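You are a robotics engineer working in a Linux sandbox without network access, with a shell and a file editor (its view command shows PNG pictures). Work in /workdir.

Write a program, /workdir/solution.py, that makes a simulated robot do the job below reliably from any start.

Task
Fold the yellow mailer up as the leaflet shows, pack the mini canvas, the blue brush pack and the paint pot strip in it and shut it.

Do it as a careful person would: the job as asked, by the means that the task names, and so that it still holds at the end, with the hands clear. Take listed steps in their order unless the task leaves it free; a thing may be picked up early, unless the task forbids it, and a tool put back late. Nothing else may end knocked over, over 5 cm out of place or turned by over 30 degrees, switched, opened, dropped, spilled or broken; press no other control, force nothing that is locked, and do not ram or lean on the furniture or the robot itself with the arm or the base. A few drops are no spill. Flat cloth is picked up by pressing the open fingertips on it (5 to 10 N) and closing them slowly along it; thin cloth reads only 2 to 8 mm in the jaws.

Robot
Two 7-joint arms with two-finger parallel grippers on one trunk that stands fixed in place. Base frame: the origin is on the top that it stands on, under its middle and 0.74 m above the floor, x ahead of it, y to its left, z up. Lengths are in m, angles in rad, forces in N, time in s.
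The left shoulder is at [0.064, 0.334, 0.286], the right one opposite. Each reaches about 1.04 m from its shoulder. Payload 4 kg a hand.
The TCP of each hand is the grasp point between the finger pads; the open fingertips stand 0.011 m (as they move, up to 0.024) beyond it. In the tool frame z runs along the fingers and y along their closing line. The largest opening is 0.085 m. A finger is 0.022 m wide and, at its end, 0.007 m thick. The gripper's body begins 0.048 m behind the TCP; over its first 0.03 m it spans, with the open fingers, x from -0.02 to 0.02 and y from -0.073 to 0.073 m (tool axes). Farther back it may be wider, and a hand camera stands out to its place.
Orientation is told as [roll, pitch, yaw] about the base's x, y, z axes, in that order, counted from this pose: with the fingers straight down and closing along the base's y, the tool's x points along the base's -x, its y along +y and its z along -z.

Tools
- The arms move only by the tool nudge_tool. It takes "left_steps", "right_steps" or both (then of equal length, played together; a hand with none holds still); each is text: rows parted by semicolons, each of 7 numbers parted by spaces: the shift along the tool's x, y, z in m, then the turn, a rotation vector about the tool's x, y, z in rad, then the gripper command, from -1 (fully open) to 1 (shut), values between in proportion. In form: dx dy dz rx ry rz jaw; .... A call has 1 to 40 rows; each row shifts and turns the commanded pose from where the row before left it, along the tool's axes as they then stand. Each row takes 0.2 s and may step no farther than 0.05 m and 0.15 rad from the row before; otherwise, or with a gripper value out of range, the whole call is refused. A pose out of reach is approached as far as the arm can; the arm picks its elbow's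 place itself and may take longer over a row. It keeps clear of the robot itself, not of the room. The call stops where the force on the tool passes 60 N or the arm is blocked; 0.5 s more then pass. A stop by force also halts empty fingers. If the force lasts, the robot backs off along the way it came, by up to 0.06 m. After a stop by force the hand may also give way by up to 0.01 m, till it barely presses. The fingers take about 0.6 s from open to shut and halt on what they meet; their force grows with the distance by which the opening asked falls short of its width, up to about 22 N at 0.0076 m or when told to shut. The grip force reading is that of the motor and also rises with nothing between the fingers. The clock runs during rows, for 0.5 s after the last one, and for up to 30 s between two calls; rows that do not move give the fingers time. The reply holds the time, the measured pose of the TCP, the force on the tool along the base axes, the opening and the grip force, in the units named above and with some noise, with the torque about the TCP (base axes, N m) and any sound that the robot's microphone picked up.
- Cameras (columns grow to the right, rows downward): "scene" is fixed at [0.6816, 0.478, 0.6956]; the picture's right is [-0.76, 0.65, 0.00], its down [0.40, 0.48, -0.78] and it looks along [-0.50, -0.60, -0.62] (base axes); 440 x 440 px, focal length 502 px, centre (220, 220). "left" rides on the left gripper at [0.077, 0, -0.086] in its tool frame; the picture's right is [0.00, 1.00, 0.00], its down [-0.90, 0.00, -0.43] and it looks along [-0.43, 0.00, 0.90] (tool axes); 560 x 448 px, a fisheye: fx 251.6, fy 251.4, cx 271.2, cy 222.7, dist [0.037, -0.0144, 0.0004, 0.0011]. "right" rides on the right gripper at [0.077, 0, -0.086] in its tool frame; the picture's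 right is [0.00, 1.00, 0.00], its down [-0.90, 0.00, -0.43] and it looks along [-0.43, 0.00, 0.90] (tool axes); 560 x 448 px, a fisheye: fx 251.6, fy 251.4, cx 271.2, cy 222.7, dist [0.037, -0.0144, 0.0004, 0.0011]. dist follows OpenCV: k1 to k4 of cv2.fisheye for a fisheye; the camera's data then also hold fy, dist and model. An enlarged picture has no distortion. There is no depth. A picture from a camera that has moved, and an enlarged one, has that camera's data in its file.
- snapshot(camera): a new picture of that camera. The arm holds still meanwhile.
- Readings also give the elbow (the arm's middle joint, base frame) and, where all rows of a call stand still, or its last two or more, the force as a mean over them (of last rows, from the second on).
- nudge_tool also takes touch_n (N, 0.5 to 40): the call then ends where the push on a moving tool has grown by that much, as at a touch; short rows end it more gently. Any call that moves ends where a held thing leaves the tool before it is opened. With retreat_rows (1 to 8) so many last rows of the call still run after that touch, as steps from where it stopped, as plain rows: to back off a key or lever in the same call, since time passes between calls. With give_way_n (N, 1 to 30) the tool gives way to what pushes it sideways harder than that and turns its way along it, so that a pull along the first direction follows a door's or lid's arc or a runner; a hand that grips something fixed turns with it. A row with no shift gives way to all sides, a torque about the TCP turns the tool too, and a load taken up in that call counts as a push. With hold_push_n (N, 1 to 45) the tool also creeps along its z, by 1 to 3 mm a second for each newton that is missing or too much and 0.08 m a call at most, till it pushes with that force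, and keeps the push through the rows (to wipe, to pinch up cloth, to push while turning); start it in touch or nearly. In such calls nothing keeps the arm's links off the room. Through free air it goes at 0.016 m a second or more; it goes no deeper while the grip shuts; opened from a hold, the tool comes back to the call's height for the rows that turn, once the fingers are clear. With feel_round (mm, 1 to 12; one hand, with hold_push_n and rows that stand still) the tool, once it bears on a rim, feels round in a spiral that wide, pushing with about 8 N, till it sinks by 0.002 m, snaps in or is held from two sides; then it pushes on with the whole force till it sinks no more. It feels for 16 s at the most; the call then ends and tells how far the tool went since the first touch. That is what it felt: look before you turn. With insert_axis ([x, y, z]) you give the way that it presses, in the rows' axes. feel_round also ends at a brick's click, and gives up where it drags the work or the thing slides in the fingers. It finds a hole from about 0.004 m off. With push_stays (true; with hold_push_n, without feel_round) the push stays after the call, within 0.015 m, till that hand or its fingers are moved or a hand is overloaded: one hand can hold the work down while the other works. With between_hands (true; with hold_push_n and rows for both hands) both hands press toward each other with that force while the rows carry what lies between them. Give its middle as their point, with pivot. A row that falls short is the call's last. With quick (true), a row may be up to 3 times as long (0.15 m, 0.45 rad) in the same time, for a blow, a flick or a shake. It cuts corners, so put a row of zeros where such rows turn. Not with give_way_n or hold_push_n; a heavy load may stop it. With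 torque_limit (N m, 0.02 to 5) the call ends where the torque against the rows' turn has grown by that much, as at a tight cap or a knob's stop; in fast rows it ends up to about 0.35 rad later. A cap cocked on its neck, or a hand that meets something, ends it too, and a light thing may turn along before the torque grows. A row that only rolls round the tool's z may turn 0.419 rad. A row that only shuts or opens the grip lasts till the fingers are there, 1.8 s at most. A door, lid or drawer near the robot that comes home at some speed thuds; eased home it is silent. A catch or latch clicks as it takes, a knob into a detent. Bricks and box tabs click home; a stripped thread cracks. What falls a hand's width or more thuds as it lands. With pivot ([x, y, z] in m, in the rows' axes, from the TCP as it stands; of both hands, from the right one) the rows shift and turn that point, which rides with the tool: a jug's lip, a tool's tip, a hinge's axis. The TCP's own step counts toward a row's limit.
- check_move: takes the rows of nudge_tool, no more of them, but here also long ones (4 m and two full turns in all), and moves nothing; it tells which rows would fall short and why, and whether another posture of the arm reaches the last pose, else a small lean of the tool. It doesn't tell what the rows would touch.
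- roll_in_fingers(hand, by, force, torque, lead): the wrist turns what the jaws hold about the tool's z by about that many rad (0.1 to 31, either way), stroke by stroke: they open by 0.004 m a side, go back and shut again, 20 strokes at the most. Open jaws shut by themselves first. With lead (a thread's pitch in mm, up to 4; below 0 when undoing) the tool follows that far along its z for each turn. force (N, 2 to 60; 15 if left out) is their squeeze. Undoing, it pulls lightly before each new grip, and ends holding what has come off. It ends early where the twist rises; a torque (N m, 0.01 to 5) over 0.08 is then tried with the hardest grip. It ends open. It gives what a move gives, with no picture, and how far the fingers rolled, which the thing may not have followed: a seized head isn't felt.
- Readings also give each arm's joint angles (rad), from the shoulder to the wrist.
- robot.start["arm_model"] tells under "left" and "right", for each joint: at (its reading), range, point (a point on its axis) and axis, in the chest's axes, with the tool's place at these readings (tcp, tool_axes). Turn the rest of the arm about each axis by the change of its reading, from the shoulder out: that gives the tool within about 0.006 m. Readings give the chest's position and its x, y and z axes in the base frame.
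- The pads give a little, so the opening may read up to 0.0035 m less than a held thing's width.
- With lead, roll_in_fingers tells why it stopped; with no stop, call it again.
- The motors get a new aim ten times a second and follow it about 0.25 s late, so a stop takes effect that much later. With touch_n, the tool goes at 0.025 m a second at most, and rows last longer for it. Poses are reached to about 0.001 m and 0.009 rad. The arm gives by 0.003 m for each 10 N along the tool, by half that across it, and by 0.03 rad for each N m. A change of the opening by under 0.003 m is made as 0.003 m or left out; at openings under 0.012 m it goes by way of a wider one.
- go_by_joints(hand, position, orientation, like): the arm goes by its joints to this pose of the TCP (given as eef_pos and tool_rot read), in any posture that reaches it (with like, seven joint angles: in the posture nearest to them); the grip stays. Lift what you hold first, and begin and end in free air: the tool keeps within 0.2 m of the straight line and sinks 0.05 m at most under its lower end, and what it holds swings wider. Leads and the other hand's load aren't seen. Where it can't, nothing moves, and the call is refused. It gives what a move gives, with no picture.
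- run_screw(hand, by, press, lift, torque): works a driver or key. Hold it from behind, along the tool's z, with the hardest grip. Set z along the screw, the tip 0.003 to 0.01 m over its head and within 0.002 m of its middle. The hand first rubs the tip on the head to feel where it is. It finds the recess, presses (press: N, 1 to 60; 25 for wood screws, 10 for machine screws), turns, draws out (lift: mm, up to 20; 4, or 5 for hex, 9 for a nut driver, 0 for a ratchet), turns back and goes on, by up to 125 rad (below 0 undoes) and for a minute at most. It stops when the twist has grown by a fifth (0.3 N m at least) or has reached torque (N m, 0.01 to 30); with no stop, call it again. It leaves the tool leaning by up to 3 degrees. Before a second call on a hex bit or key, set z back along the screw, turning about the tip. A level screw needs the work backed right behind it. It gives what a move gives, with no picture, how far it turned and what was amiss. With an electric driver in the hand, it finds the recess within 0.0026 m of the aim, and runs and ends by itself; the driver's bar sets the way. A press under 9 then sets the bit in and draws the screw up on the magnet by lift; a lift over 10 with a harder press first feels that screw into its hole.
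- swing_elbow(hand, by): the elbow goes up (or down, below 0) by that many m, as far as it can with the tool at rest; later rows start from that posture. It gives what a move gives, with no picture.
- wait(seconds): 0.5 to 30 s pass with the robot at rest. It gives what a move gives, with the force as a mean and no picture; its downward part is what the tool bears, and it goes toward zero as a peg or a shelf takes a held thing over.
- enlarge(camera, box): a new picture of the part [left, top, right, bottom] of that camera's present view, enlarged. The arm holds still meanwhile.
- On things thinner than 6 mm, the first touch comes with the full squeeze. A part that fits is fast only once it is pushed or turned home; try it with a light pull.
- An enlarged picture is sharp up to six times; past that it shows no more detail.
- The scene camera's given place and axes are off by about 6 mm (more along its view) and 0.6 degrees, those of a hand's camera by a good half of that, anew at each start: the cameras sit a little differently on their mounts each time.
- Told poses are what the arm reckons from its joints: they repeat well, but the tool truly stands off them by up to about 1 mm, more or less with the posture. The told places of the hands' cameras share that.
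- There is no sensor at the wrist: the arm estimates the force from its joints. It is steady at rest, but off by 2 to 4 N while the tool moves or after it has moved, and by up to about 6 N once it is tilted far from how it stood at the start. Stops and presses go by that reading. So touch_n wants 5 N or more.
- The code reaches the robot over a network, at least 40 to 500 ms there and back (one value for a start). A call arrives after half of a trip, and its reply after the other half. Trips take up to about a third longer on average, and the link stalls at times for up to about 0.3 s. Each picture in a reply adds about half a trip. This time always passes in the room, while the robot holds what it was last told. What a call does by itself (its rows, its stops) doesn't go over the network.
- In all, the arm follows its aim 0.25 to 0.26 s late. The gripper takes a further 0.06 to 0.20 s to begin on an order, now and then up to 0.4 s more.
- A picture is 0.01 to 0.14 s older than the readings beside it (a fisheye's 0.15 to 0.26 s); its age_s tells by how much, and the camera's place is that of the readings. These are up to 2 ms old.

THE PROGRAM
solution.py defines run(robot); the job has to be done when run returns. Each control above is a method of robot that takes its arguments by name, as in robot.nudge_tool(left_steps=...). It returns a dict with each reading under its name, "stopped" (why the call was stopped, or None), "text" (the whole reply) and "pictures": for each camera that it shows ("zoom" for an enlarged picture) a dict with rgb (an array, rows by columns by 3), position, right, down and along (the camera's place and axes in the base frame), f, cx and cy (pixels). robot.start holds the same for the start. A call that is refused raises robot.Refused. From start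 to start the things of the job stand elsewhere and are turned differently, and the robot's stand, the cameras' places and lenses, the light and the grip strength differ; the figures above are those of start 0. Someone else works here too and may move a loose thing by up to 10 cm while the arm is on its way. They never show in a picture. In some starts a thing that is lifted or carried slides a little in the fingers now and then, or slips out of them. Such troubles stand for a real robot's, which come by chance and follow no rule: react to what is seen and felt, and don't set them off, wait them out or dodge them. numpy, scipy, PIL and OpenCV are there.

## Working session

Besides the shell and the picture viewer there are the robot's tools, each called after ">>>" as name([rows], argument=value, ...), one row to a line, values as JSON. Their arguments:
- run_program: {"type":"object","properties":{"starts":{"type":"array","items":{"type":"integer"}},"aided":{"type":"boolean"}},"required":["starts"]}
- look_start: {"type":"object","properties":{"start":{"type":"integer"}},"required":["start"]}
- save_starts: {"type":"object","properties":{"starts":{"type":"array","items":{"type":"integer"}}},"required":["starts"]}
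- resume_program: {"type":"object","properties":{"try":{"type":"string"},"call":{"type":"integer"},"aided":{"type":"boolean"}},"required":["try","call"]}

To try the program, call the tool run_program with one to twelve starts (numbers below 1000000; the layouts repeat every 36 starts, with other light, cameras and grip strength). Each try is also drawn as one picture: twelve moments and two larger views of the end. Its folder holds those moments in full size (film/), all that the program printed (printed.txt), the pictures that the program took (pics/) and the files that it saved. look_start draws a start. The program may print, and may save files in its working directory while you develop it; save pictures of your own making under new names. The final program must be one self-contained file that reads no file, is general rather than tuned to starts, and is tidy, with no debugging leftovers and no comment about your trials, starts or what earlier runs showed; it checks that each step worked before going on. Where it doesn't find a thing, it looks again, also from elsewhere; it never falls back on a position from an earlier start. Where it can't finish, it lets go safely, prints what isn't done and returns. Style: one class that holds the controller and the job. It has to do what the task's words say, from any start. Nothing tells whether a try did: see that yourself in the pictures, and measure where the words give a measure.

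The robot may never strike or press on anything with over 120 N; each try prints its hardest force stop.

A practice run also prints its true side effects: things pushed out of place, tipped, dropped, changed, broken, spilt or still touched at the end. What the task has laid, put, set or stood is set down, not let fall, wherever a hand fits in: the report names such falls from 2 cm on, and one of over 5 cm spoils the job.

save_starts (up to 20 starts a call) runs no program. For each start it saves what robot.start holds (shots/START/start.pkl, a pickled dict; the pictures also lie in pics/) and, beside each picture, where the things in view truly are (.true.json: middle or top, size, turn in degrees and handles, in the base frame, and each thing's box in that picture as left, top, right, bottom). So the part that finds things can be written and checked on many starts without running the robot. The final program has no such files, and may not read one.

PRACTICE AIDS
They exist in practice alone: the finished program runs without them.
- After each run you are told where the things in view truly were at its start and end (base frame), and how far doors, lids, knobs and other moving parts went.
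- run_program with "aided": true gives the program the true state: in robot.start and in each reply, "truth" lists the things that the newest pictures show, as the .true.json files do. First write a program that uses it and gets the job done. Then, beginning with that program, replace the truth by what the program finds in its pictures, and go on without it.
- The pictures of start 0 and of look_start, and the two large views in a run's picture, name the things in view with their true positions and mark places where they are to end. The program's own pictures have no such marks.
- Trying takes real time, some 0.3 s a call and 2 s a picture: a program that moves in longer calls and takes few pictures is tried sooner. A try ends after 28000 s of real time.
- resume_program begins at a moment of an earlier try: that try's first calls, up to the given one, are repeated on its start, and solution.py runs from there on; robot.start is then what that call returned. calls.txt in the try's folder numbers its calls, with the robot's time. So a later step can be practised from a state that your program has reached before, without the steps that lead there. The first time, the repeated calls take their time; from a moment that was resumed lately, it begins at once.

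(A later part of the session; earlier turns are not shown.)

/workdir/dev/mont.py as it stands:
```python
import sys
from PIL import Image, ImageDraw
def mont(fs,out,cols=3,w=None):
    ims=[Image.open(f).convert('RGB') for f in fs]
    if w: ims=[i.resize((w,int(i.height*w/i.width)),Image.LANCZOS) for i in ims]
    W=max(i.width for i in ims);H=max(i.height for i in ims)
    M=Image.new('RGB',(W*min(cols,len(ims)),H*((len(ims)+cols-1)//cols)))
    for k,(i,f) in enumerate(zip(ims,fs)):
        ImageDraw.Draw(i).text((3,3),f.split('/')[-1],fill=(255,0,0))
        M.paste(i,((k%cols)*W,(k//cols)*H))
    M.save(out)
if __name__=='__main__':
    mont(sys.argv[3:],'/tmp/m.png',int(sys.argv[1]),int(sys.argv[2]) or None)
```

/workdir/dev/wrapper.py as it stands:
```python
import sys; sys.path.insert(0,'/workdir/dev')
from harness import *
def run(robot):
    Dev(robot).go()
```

```bash
cd /workdir; awk '{print $1":"$2":"substr($4,1,5)}' runs/080_start365/calls.txt | sed -n '430,756p' | grep -v check | tr '\n' ' '; echo;  ls runs/080_start365/pics | grep png | tail -90 | tr '\n' ' '
```

```text
430:835.7:snaps 431:836.0:snaps 432:836.2:enlar 434:844.6:nudge 435:844.7:snaps 436:845.0:snaps 437:845.2:enlar 438:848.5:nudge 439:850.0:nudge 440:851.9:nudge 441:852.9:nudge 442:855.0:nudge 443:855.1:snaps 444:855.3:snaps 445:855.6:enlar 446:858.3:nudge 447:865.4:nudge 448:868.5:go_by 450:872.0:nudge 451:872.2:snaps 452:874.3:nudge 453:876.0:nudge 454:877.7:nudge 455:879.0:nudge 457:884.0:nudge 458:885.9:nudge 459:887.2:nudge 460:888.4:nudge 461:889.7:nudge 462:891.2:nudge 463:893.9:nudge 465:898.4:nudge 466:898.5:snaps 467:900.8:nudge 468:902.4:nudge 469:903.7:nudge 470:904.7:nudge 471:904.9:snaps 472:905.1:snaps 473:905.4:enlar 475:912.7:nudge 476:912.9:snaps 477:913.3:snaps 478:913.5:enlar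 479:916.9:nudge 480:918.2:nudge 481:919.8:nudge 482:920.9:nudge 483:922.9:nudge 484:923.0:snaps 485:923.3:snaps 486:923.5:enlar 487:926.2:nudge 488:932.6:nudge 490:940.9:nudge 491:941.8:nudge 492:942.8:nudge 493:944.5:nudge 494:945.7:go_by 495:952.7:nudge 497:961.4:nudge 498:961.5:snaps 499:963.9:nudge 500:965.5:nudge 501:967.0:nudge 502:968.1:nudge 504:981.0:nudge 505:982.0:nudge 506:983.9:nudge 507:985.5:nudge 508:986.8:nudge 509:988.0:nudge 510:990.2:nudge 511:996.0:nudge 512:998.3:go_by 514:1004.5:nudge 515:1004.6:snaps 516:1007.3:nudge 517:1009.0:nudge 518:1010.2:nudge 519:1011.3:nudge 520:1011.5:snaps 521:1011.7:snaps 522:1011.9:enlar 524:1015.3:nudge 525:1015.4:snaps 526:1015.7:snaps 527:1015.9:enlar 528:1018.8:nudge 529:1020.0:nudge 530:1021.6:nudge 531:1023.7:nudge 532:1024.7:nudge 533:1024.8:snaps 534:1025.1:snaps 535:1025.3:enlar 536:1027.7:nudge 537:1034.4:nudge 538:1037.0:nudge 539:1038.7:go_by 540:1038.8:snaps 541:1039.0:snaps 542:1039.3:enlar 543:1045.4:nudge 544:1045.6:snaps 545:1045.8:snaps 546:1046.0:enlar 547:1048.7:nudge 548:1050.1:nudge 549:1053.8:nudge 550:1060.6:nudge 551:1062.2:nudge 552:1062.3:snaps 553:1062.6:snaps 554:1062.8:enlar 555:1066.8:nudge 556:1068.9:swing 557:1069.0:snaps 558:1069.3:snaps 559:1069.6:enlar 560:1071.5:nudge 561:1072.6:nudge 562:1074.0:nudge 563:1075.6:nudge 564:1076.9:nudge 565:1081.7:nudge 566:1084.3:go_by 567:1089.0:nudge 568:1091.8:go_by 569:1094.8:nudge 570:1096.7:go_by 571:1096.9:snaps 572:1097.1:snaps 573:1097.3:enlar 574:1102.3:nudge 575:1103.2:nudge 576:1105.2:nudge 577:1105.4:snaps 578:1110.4:nudge 579:1112.2:go_by 580:1112.4:snaps 581:1115.9:nudge 582:1118.7:nudge 583:1119.0:snaps 584:1124.2:nudge 585:1125.9:go_by 586:1126.0:snaps 587:1129.6:nudge 589:1141.9:nudge 590:1142.1:snaps 591:1145.1:nudge 592:1146.8:nudge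 593:1148.0:nudge 594:1149.1:nudge 596:1154.1:nudge 597:1156.0:nudge 598:1157.6:nudge 599:1158.7:nudge 600:1159.9:nudge 601:1161.4:nudge 602:1167.1:nudge 604:1172.6:nudge 605:1172.7:snaps 606:1174.9:nudge 607:1176.6:nudge 608:1177.8:nudge 609:1178.9:nudge 610:1179.0:snaps 611:1179.2:snaps 612:1179.5:enlar 614:1183.5:nudge 615:1183.7:snaps 616:1183.9:snaps 617:1184.1:enlar 618:1187.2:nudge 619:1188.5:nudge 620:1189.7:nudge 621:1190.7:nudge 622:1191.8:nudge 623:1191.9:snaps 624:1192.2:snaps 625:1192.4:enlar 626:1194.5:nudge 627:1198.8:nudge 628:1200.6:nudge 629:1200.8:snaps 630:1201.0:snaps 631:1201.2:enlar 632:1206.7:nudge 633:1206.8:snaps 634:1207.0:snaps 635:1207.3:enlar 636:1210.2:nudge 637:1211.6:nudge 638:1213.3:nudge 639:1220.1:nudge 640:1222.1:nudge 641:1222.3:snaps 642:1222.5:snaps 643:1222.8:enlar 644:1226.2:nudge 645:1227.5:swing 646:1227.6:snaps 647:1227.9:snaps 648:1228.1:enlar 649:1230.7:nudge 650:1232.1:nudge 651:1233.6:nudge 652:1234.8:nudge 653:1235.9:nudge 654:1236.7:nudge 655:1237.8:nudge 656:1239.4:nudge 657:1240.7:nudge 658:1245.9:nudge 659:1247.5:nudge 660:1252.4:nudge 661:1255.2:go_by 662:1258.3:nudge 663:1260.1:go_by 664:1260.3:snaps 665:1260.5:snaps 666:1260.8:enlar 667:1264.7:nudge 668:1266.7:nudge 669:1269.2:go_by 670:1269.3:snaps 671:1274.3:nudge 672:1276.5:go_by 673:1276.7:snaps 674:1280.3:nudge 675:1283.0:nudge 676:1286.0:go_by 677:1286.1:snaps 678:1291.2:nudge 679:1293.5:go_by 680:1293.6:snaps 681:1297.2:nudge 683:1308.3:nudge 684:1308.5:snaps 685:1310.6:nudge 686:1312.3:nudge 687:1313.9:nudge 688:1315.2:nudge 690:1324.7:nudge 691:1326.6:nudge 692:1328.2:nudge 693:1329.4:nudge 694:1330.7:nudge 695:1332.1:nudge 696:1336.2:nudge 697:1338.0:go_by 699:1344.5:nudge 700:1344.6:snaps 701:1347.0:nudge 702:1348.7:nudge 703:1349.9:nudge 704:1351.0:nudge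 705:1351.1:snaps 706:1351.4:snaps 707:1351.6:enlar 709:1355.2:nudge 710:1355.4:snaps 711:1355.7:snaps 712:1355.9:enlar 713:1358.6:nudge 714:1360.0:nudge 715:1360.8:nudge 716:1362.0:nudge 717:1363.5:nudge 718:1365.1:nudge 719:1366.1:swing 720:1369.1:go_by 721:1372.5:nudge 722:1375.9:nudge 723:1376.1:snaps 724:1376.4:snaps 725:1376.6:enlar 726:1381.0:nudge 727:1383.2:nudge 728:1385.2:go_by 729:1385.4:snaps 730:1390.5:nudge 731:1392.3:go_by 732:1392.4:snaps 733:1396.0:nudge 734:1398.2:nudge 735:1400.4:go_by 736:1400.6:snaps 737:1405.8:nudge 738:1408.3:go_by 739:1408.4:snaps 740:1412.1:nudge 742:1423.0:nudge 743:1423.2:snaps 744:1425.3:nudge 745:1426.9:nudge 746:1428.4:nudge 747:1429.6:nudge 749:1436.0:nudge 750:1437.8:nudge 751:1439.3:nudge 752:1440.4:nudge 753:1441.6:nudge 754:1442.5:nudge 755:1443.7:nudge 756:1445.1:nudge 
489_left.png 490_right.png 491_zoom.png 497_left.png 513_left.png 518_left.png 519_right.png 520_zoom.png 523_left.png 524_right.png 525_zoom.png 532_left.png 533_right.png 534_zoom.png 546_right.png 564_left.png 569_left.png 570_right.png 571_zoom.png 574_left.png 575_right.png 576_zoom.png 583_left.png 584_right.png 585_zoom.png 590_left.png 591_right.png 592_zoom.png 594_left.png 595_right.png 596_zoom.png 602_left.png 603_right.png 604_zoom.png 607_left.png 608_right.png 609_zoom.png 622_left.png 623_right.png 624_zoom.png 628_left.png 631_left.png 634_right.png 637_right.png 642_right.png 657_left.png 662_left.png 663_right.png 664_zoom.png 667_left.png 668_right.png 669_zoom.png 675_left.png 676_right.png 677_zoom.png 681_left.png 682_right.png 683_zoom.png 686_left.png 687_right.png 688_zoom.png 694_left.png 695_right.png 696_zoom.png 699_left.png 700_right.png 701_zoom.png 717_left.png 718_right.png 719_zoom.png 723_left.png 727_left.png 731_right.png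 734_right.png 738_right.png 755_right.png 760_left.png 761_right.png 762_zoom.png 765_left.png 766_right.png 767_zoom.png 778_left.png 779_right.png 780_zoom.png 784_left.png 787_left.png 791_right.png 794_right.png 799_right.png 
```

```bash
cd /workdir/runs/080_start365/pics; python ../../../dev/mont.py 4 400 546_right.png 564_left.png 569_left.png 574_left.png 575_right.png 583_left.png 584_right.png 591_right.png 595_right.png 603_right.png 608_right.png 623_right.png 624_zoom.png 628_left.png 631_left.png 642_right.png; cp /tmp/m.png /tmp/m1.png; cd ../../080_start364/pics; python ../../../dev/mont.py 3 500 044_right.png 052_right.png 160_right.png 520_right.png 527_right.png 600_right.png; cp /tmp/m.png /tmp/m2.png
```

```text
(no output)
```

View /tmp/m1.png

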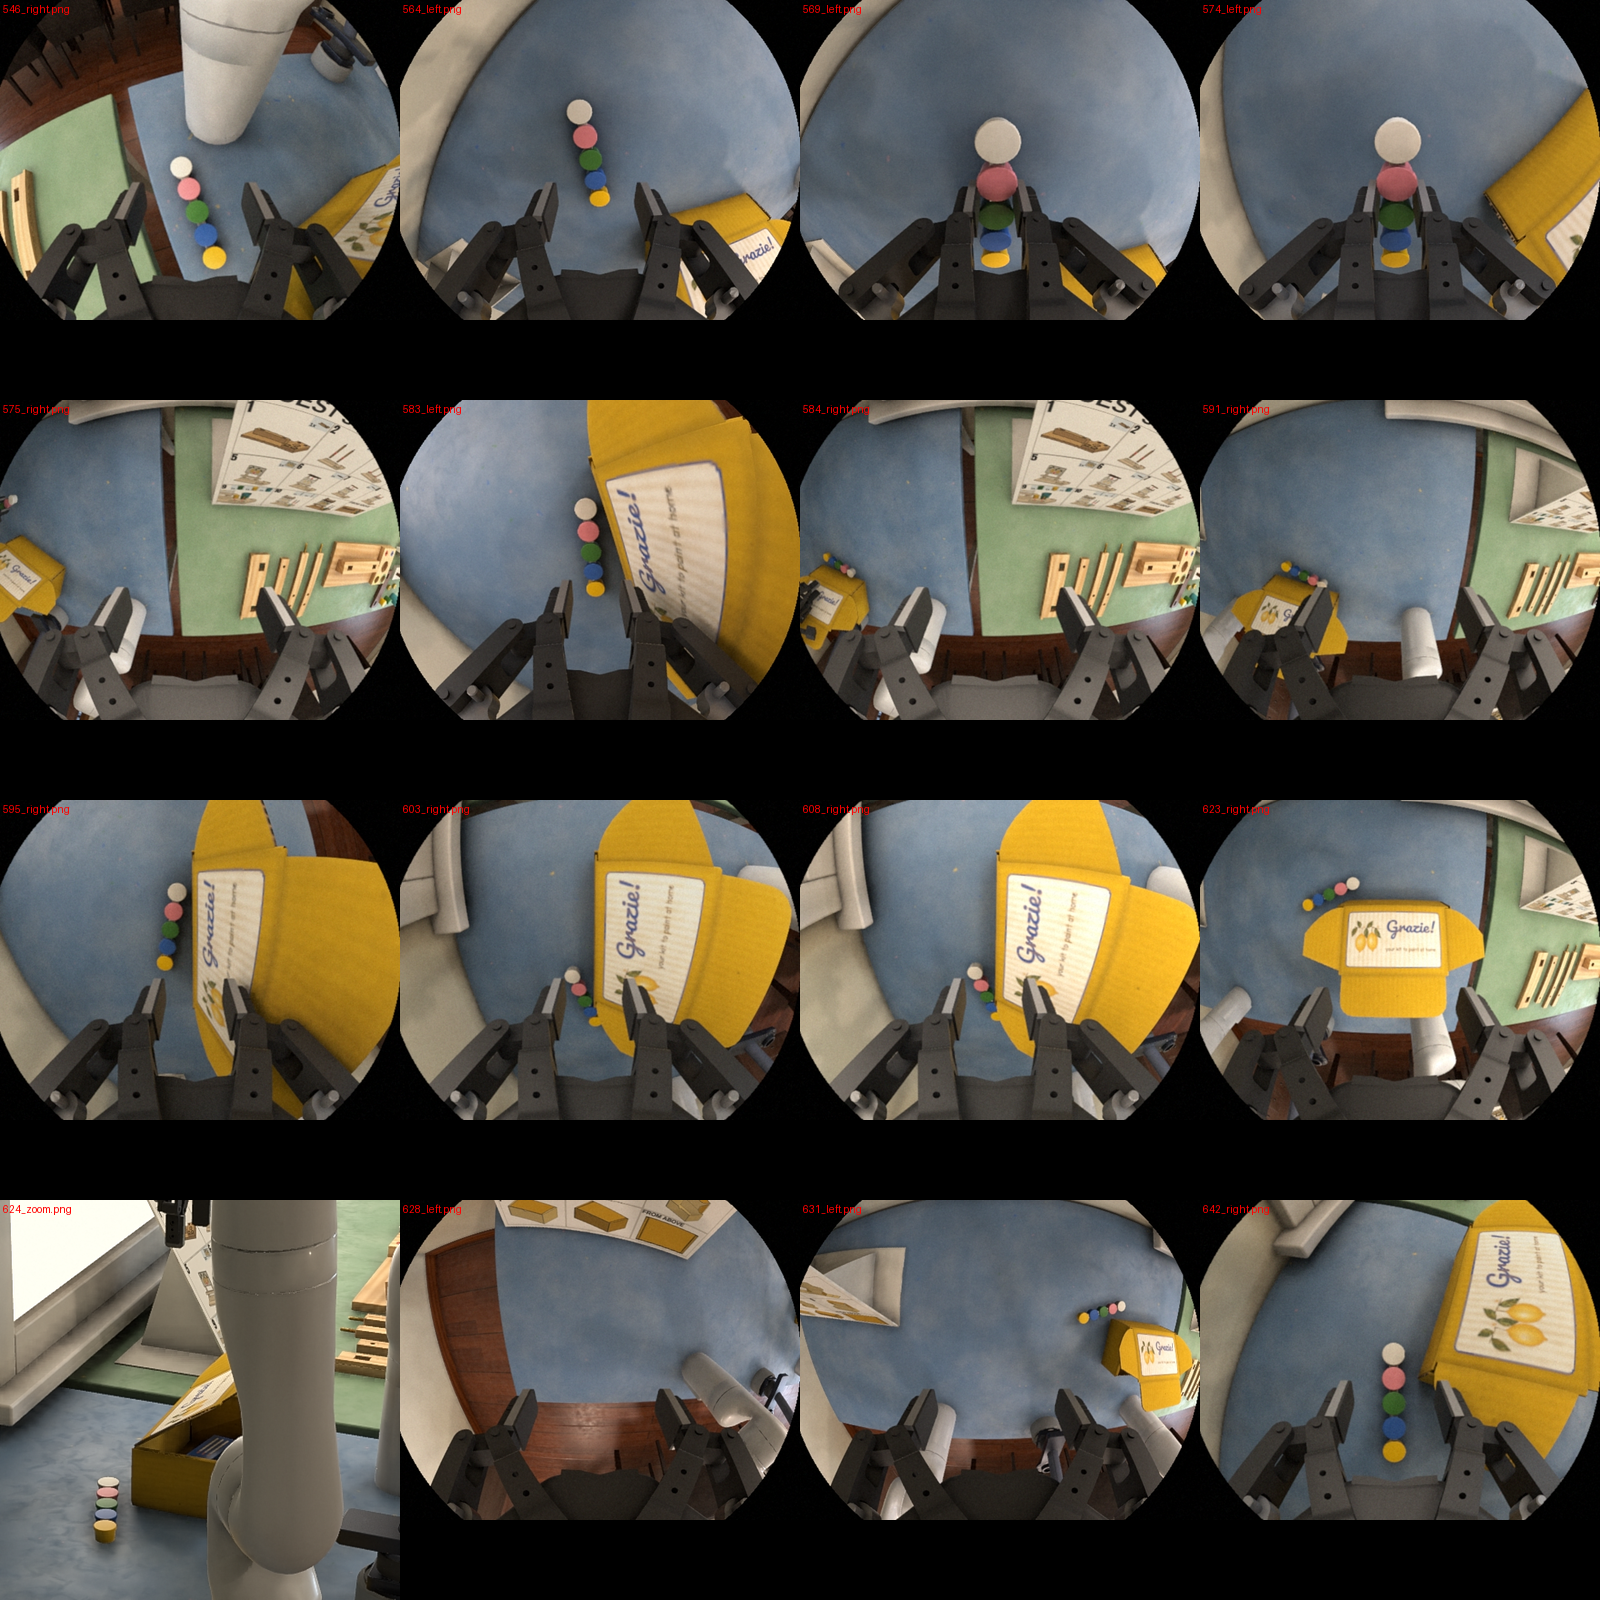

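View /tmp/m2.png

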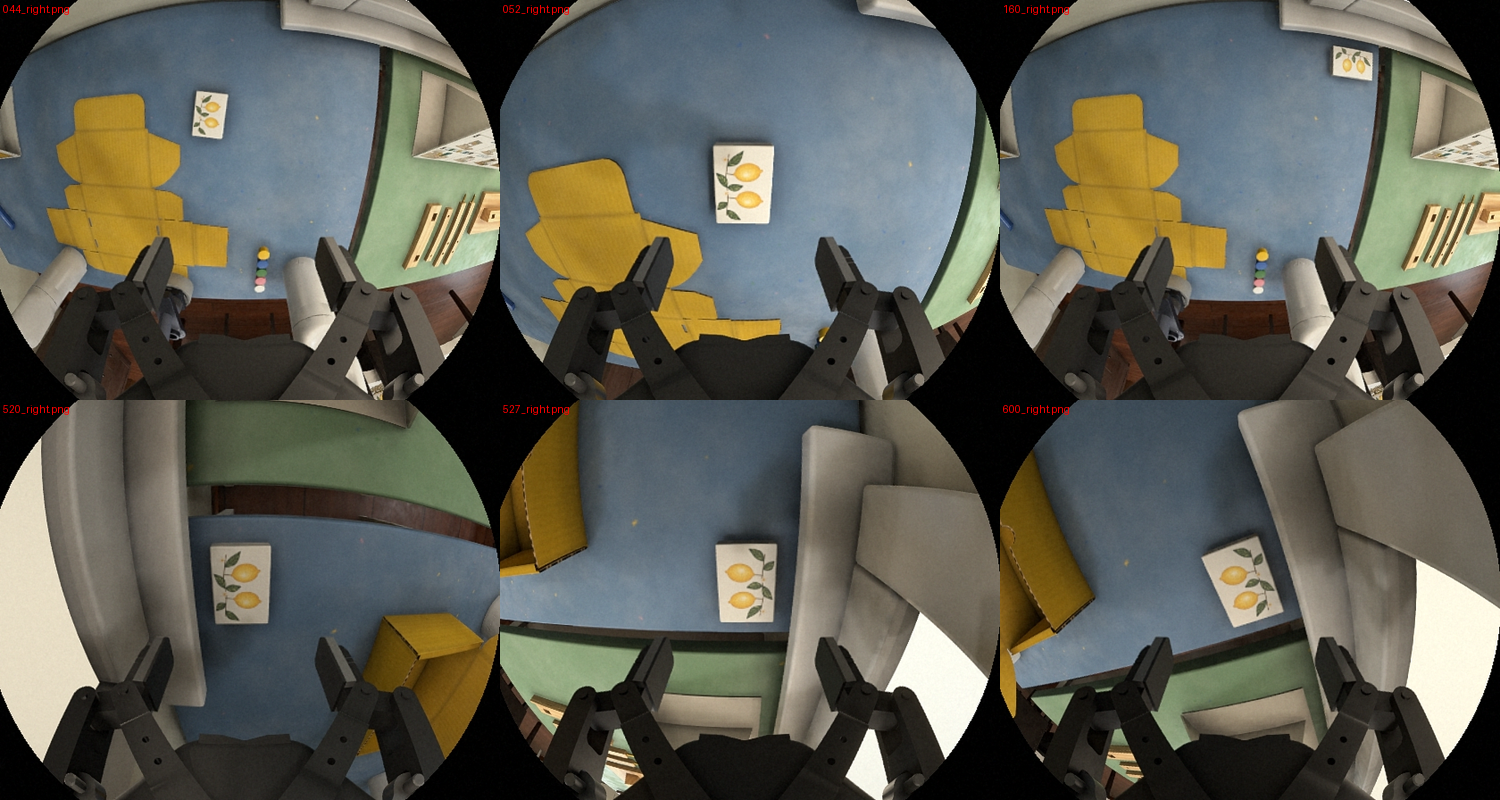

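```bash
cd /workdir; cp dev/wrapper.py solution.py; cd runs/080_start365/pics; python ../../../dev/mont.py 4 400 523_left.png 524_right.png 532_left.png 533_right.png 534_zoom.png 546_right.png 570_right.png 571_zoom.png
```

```text
(no output)
```

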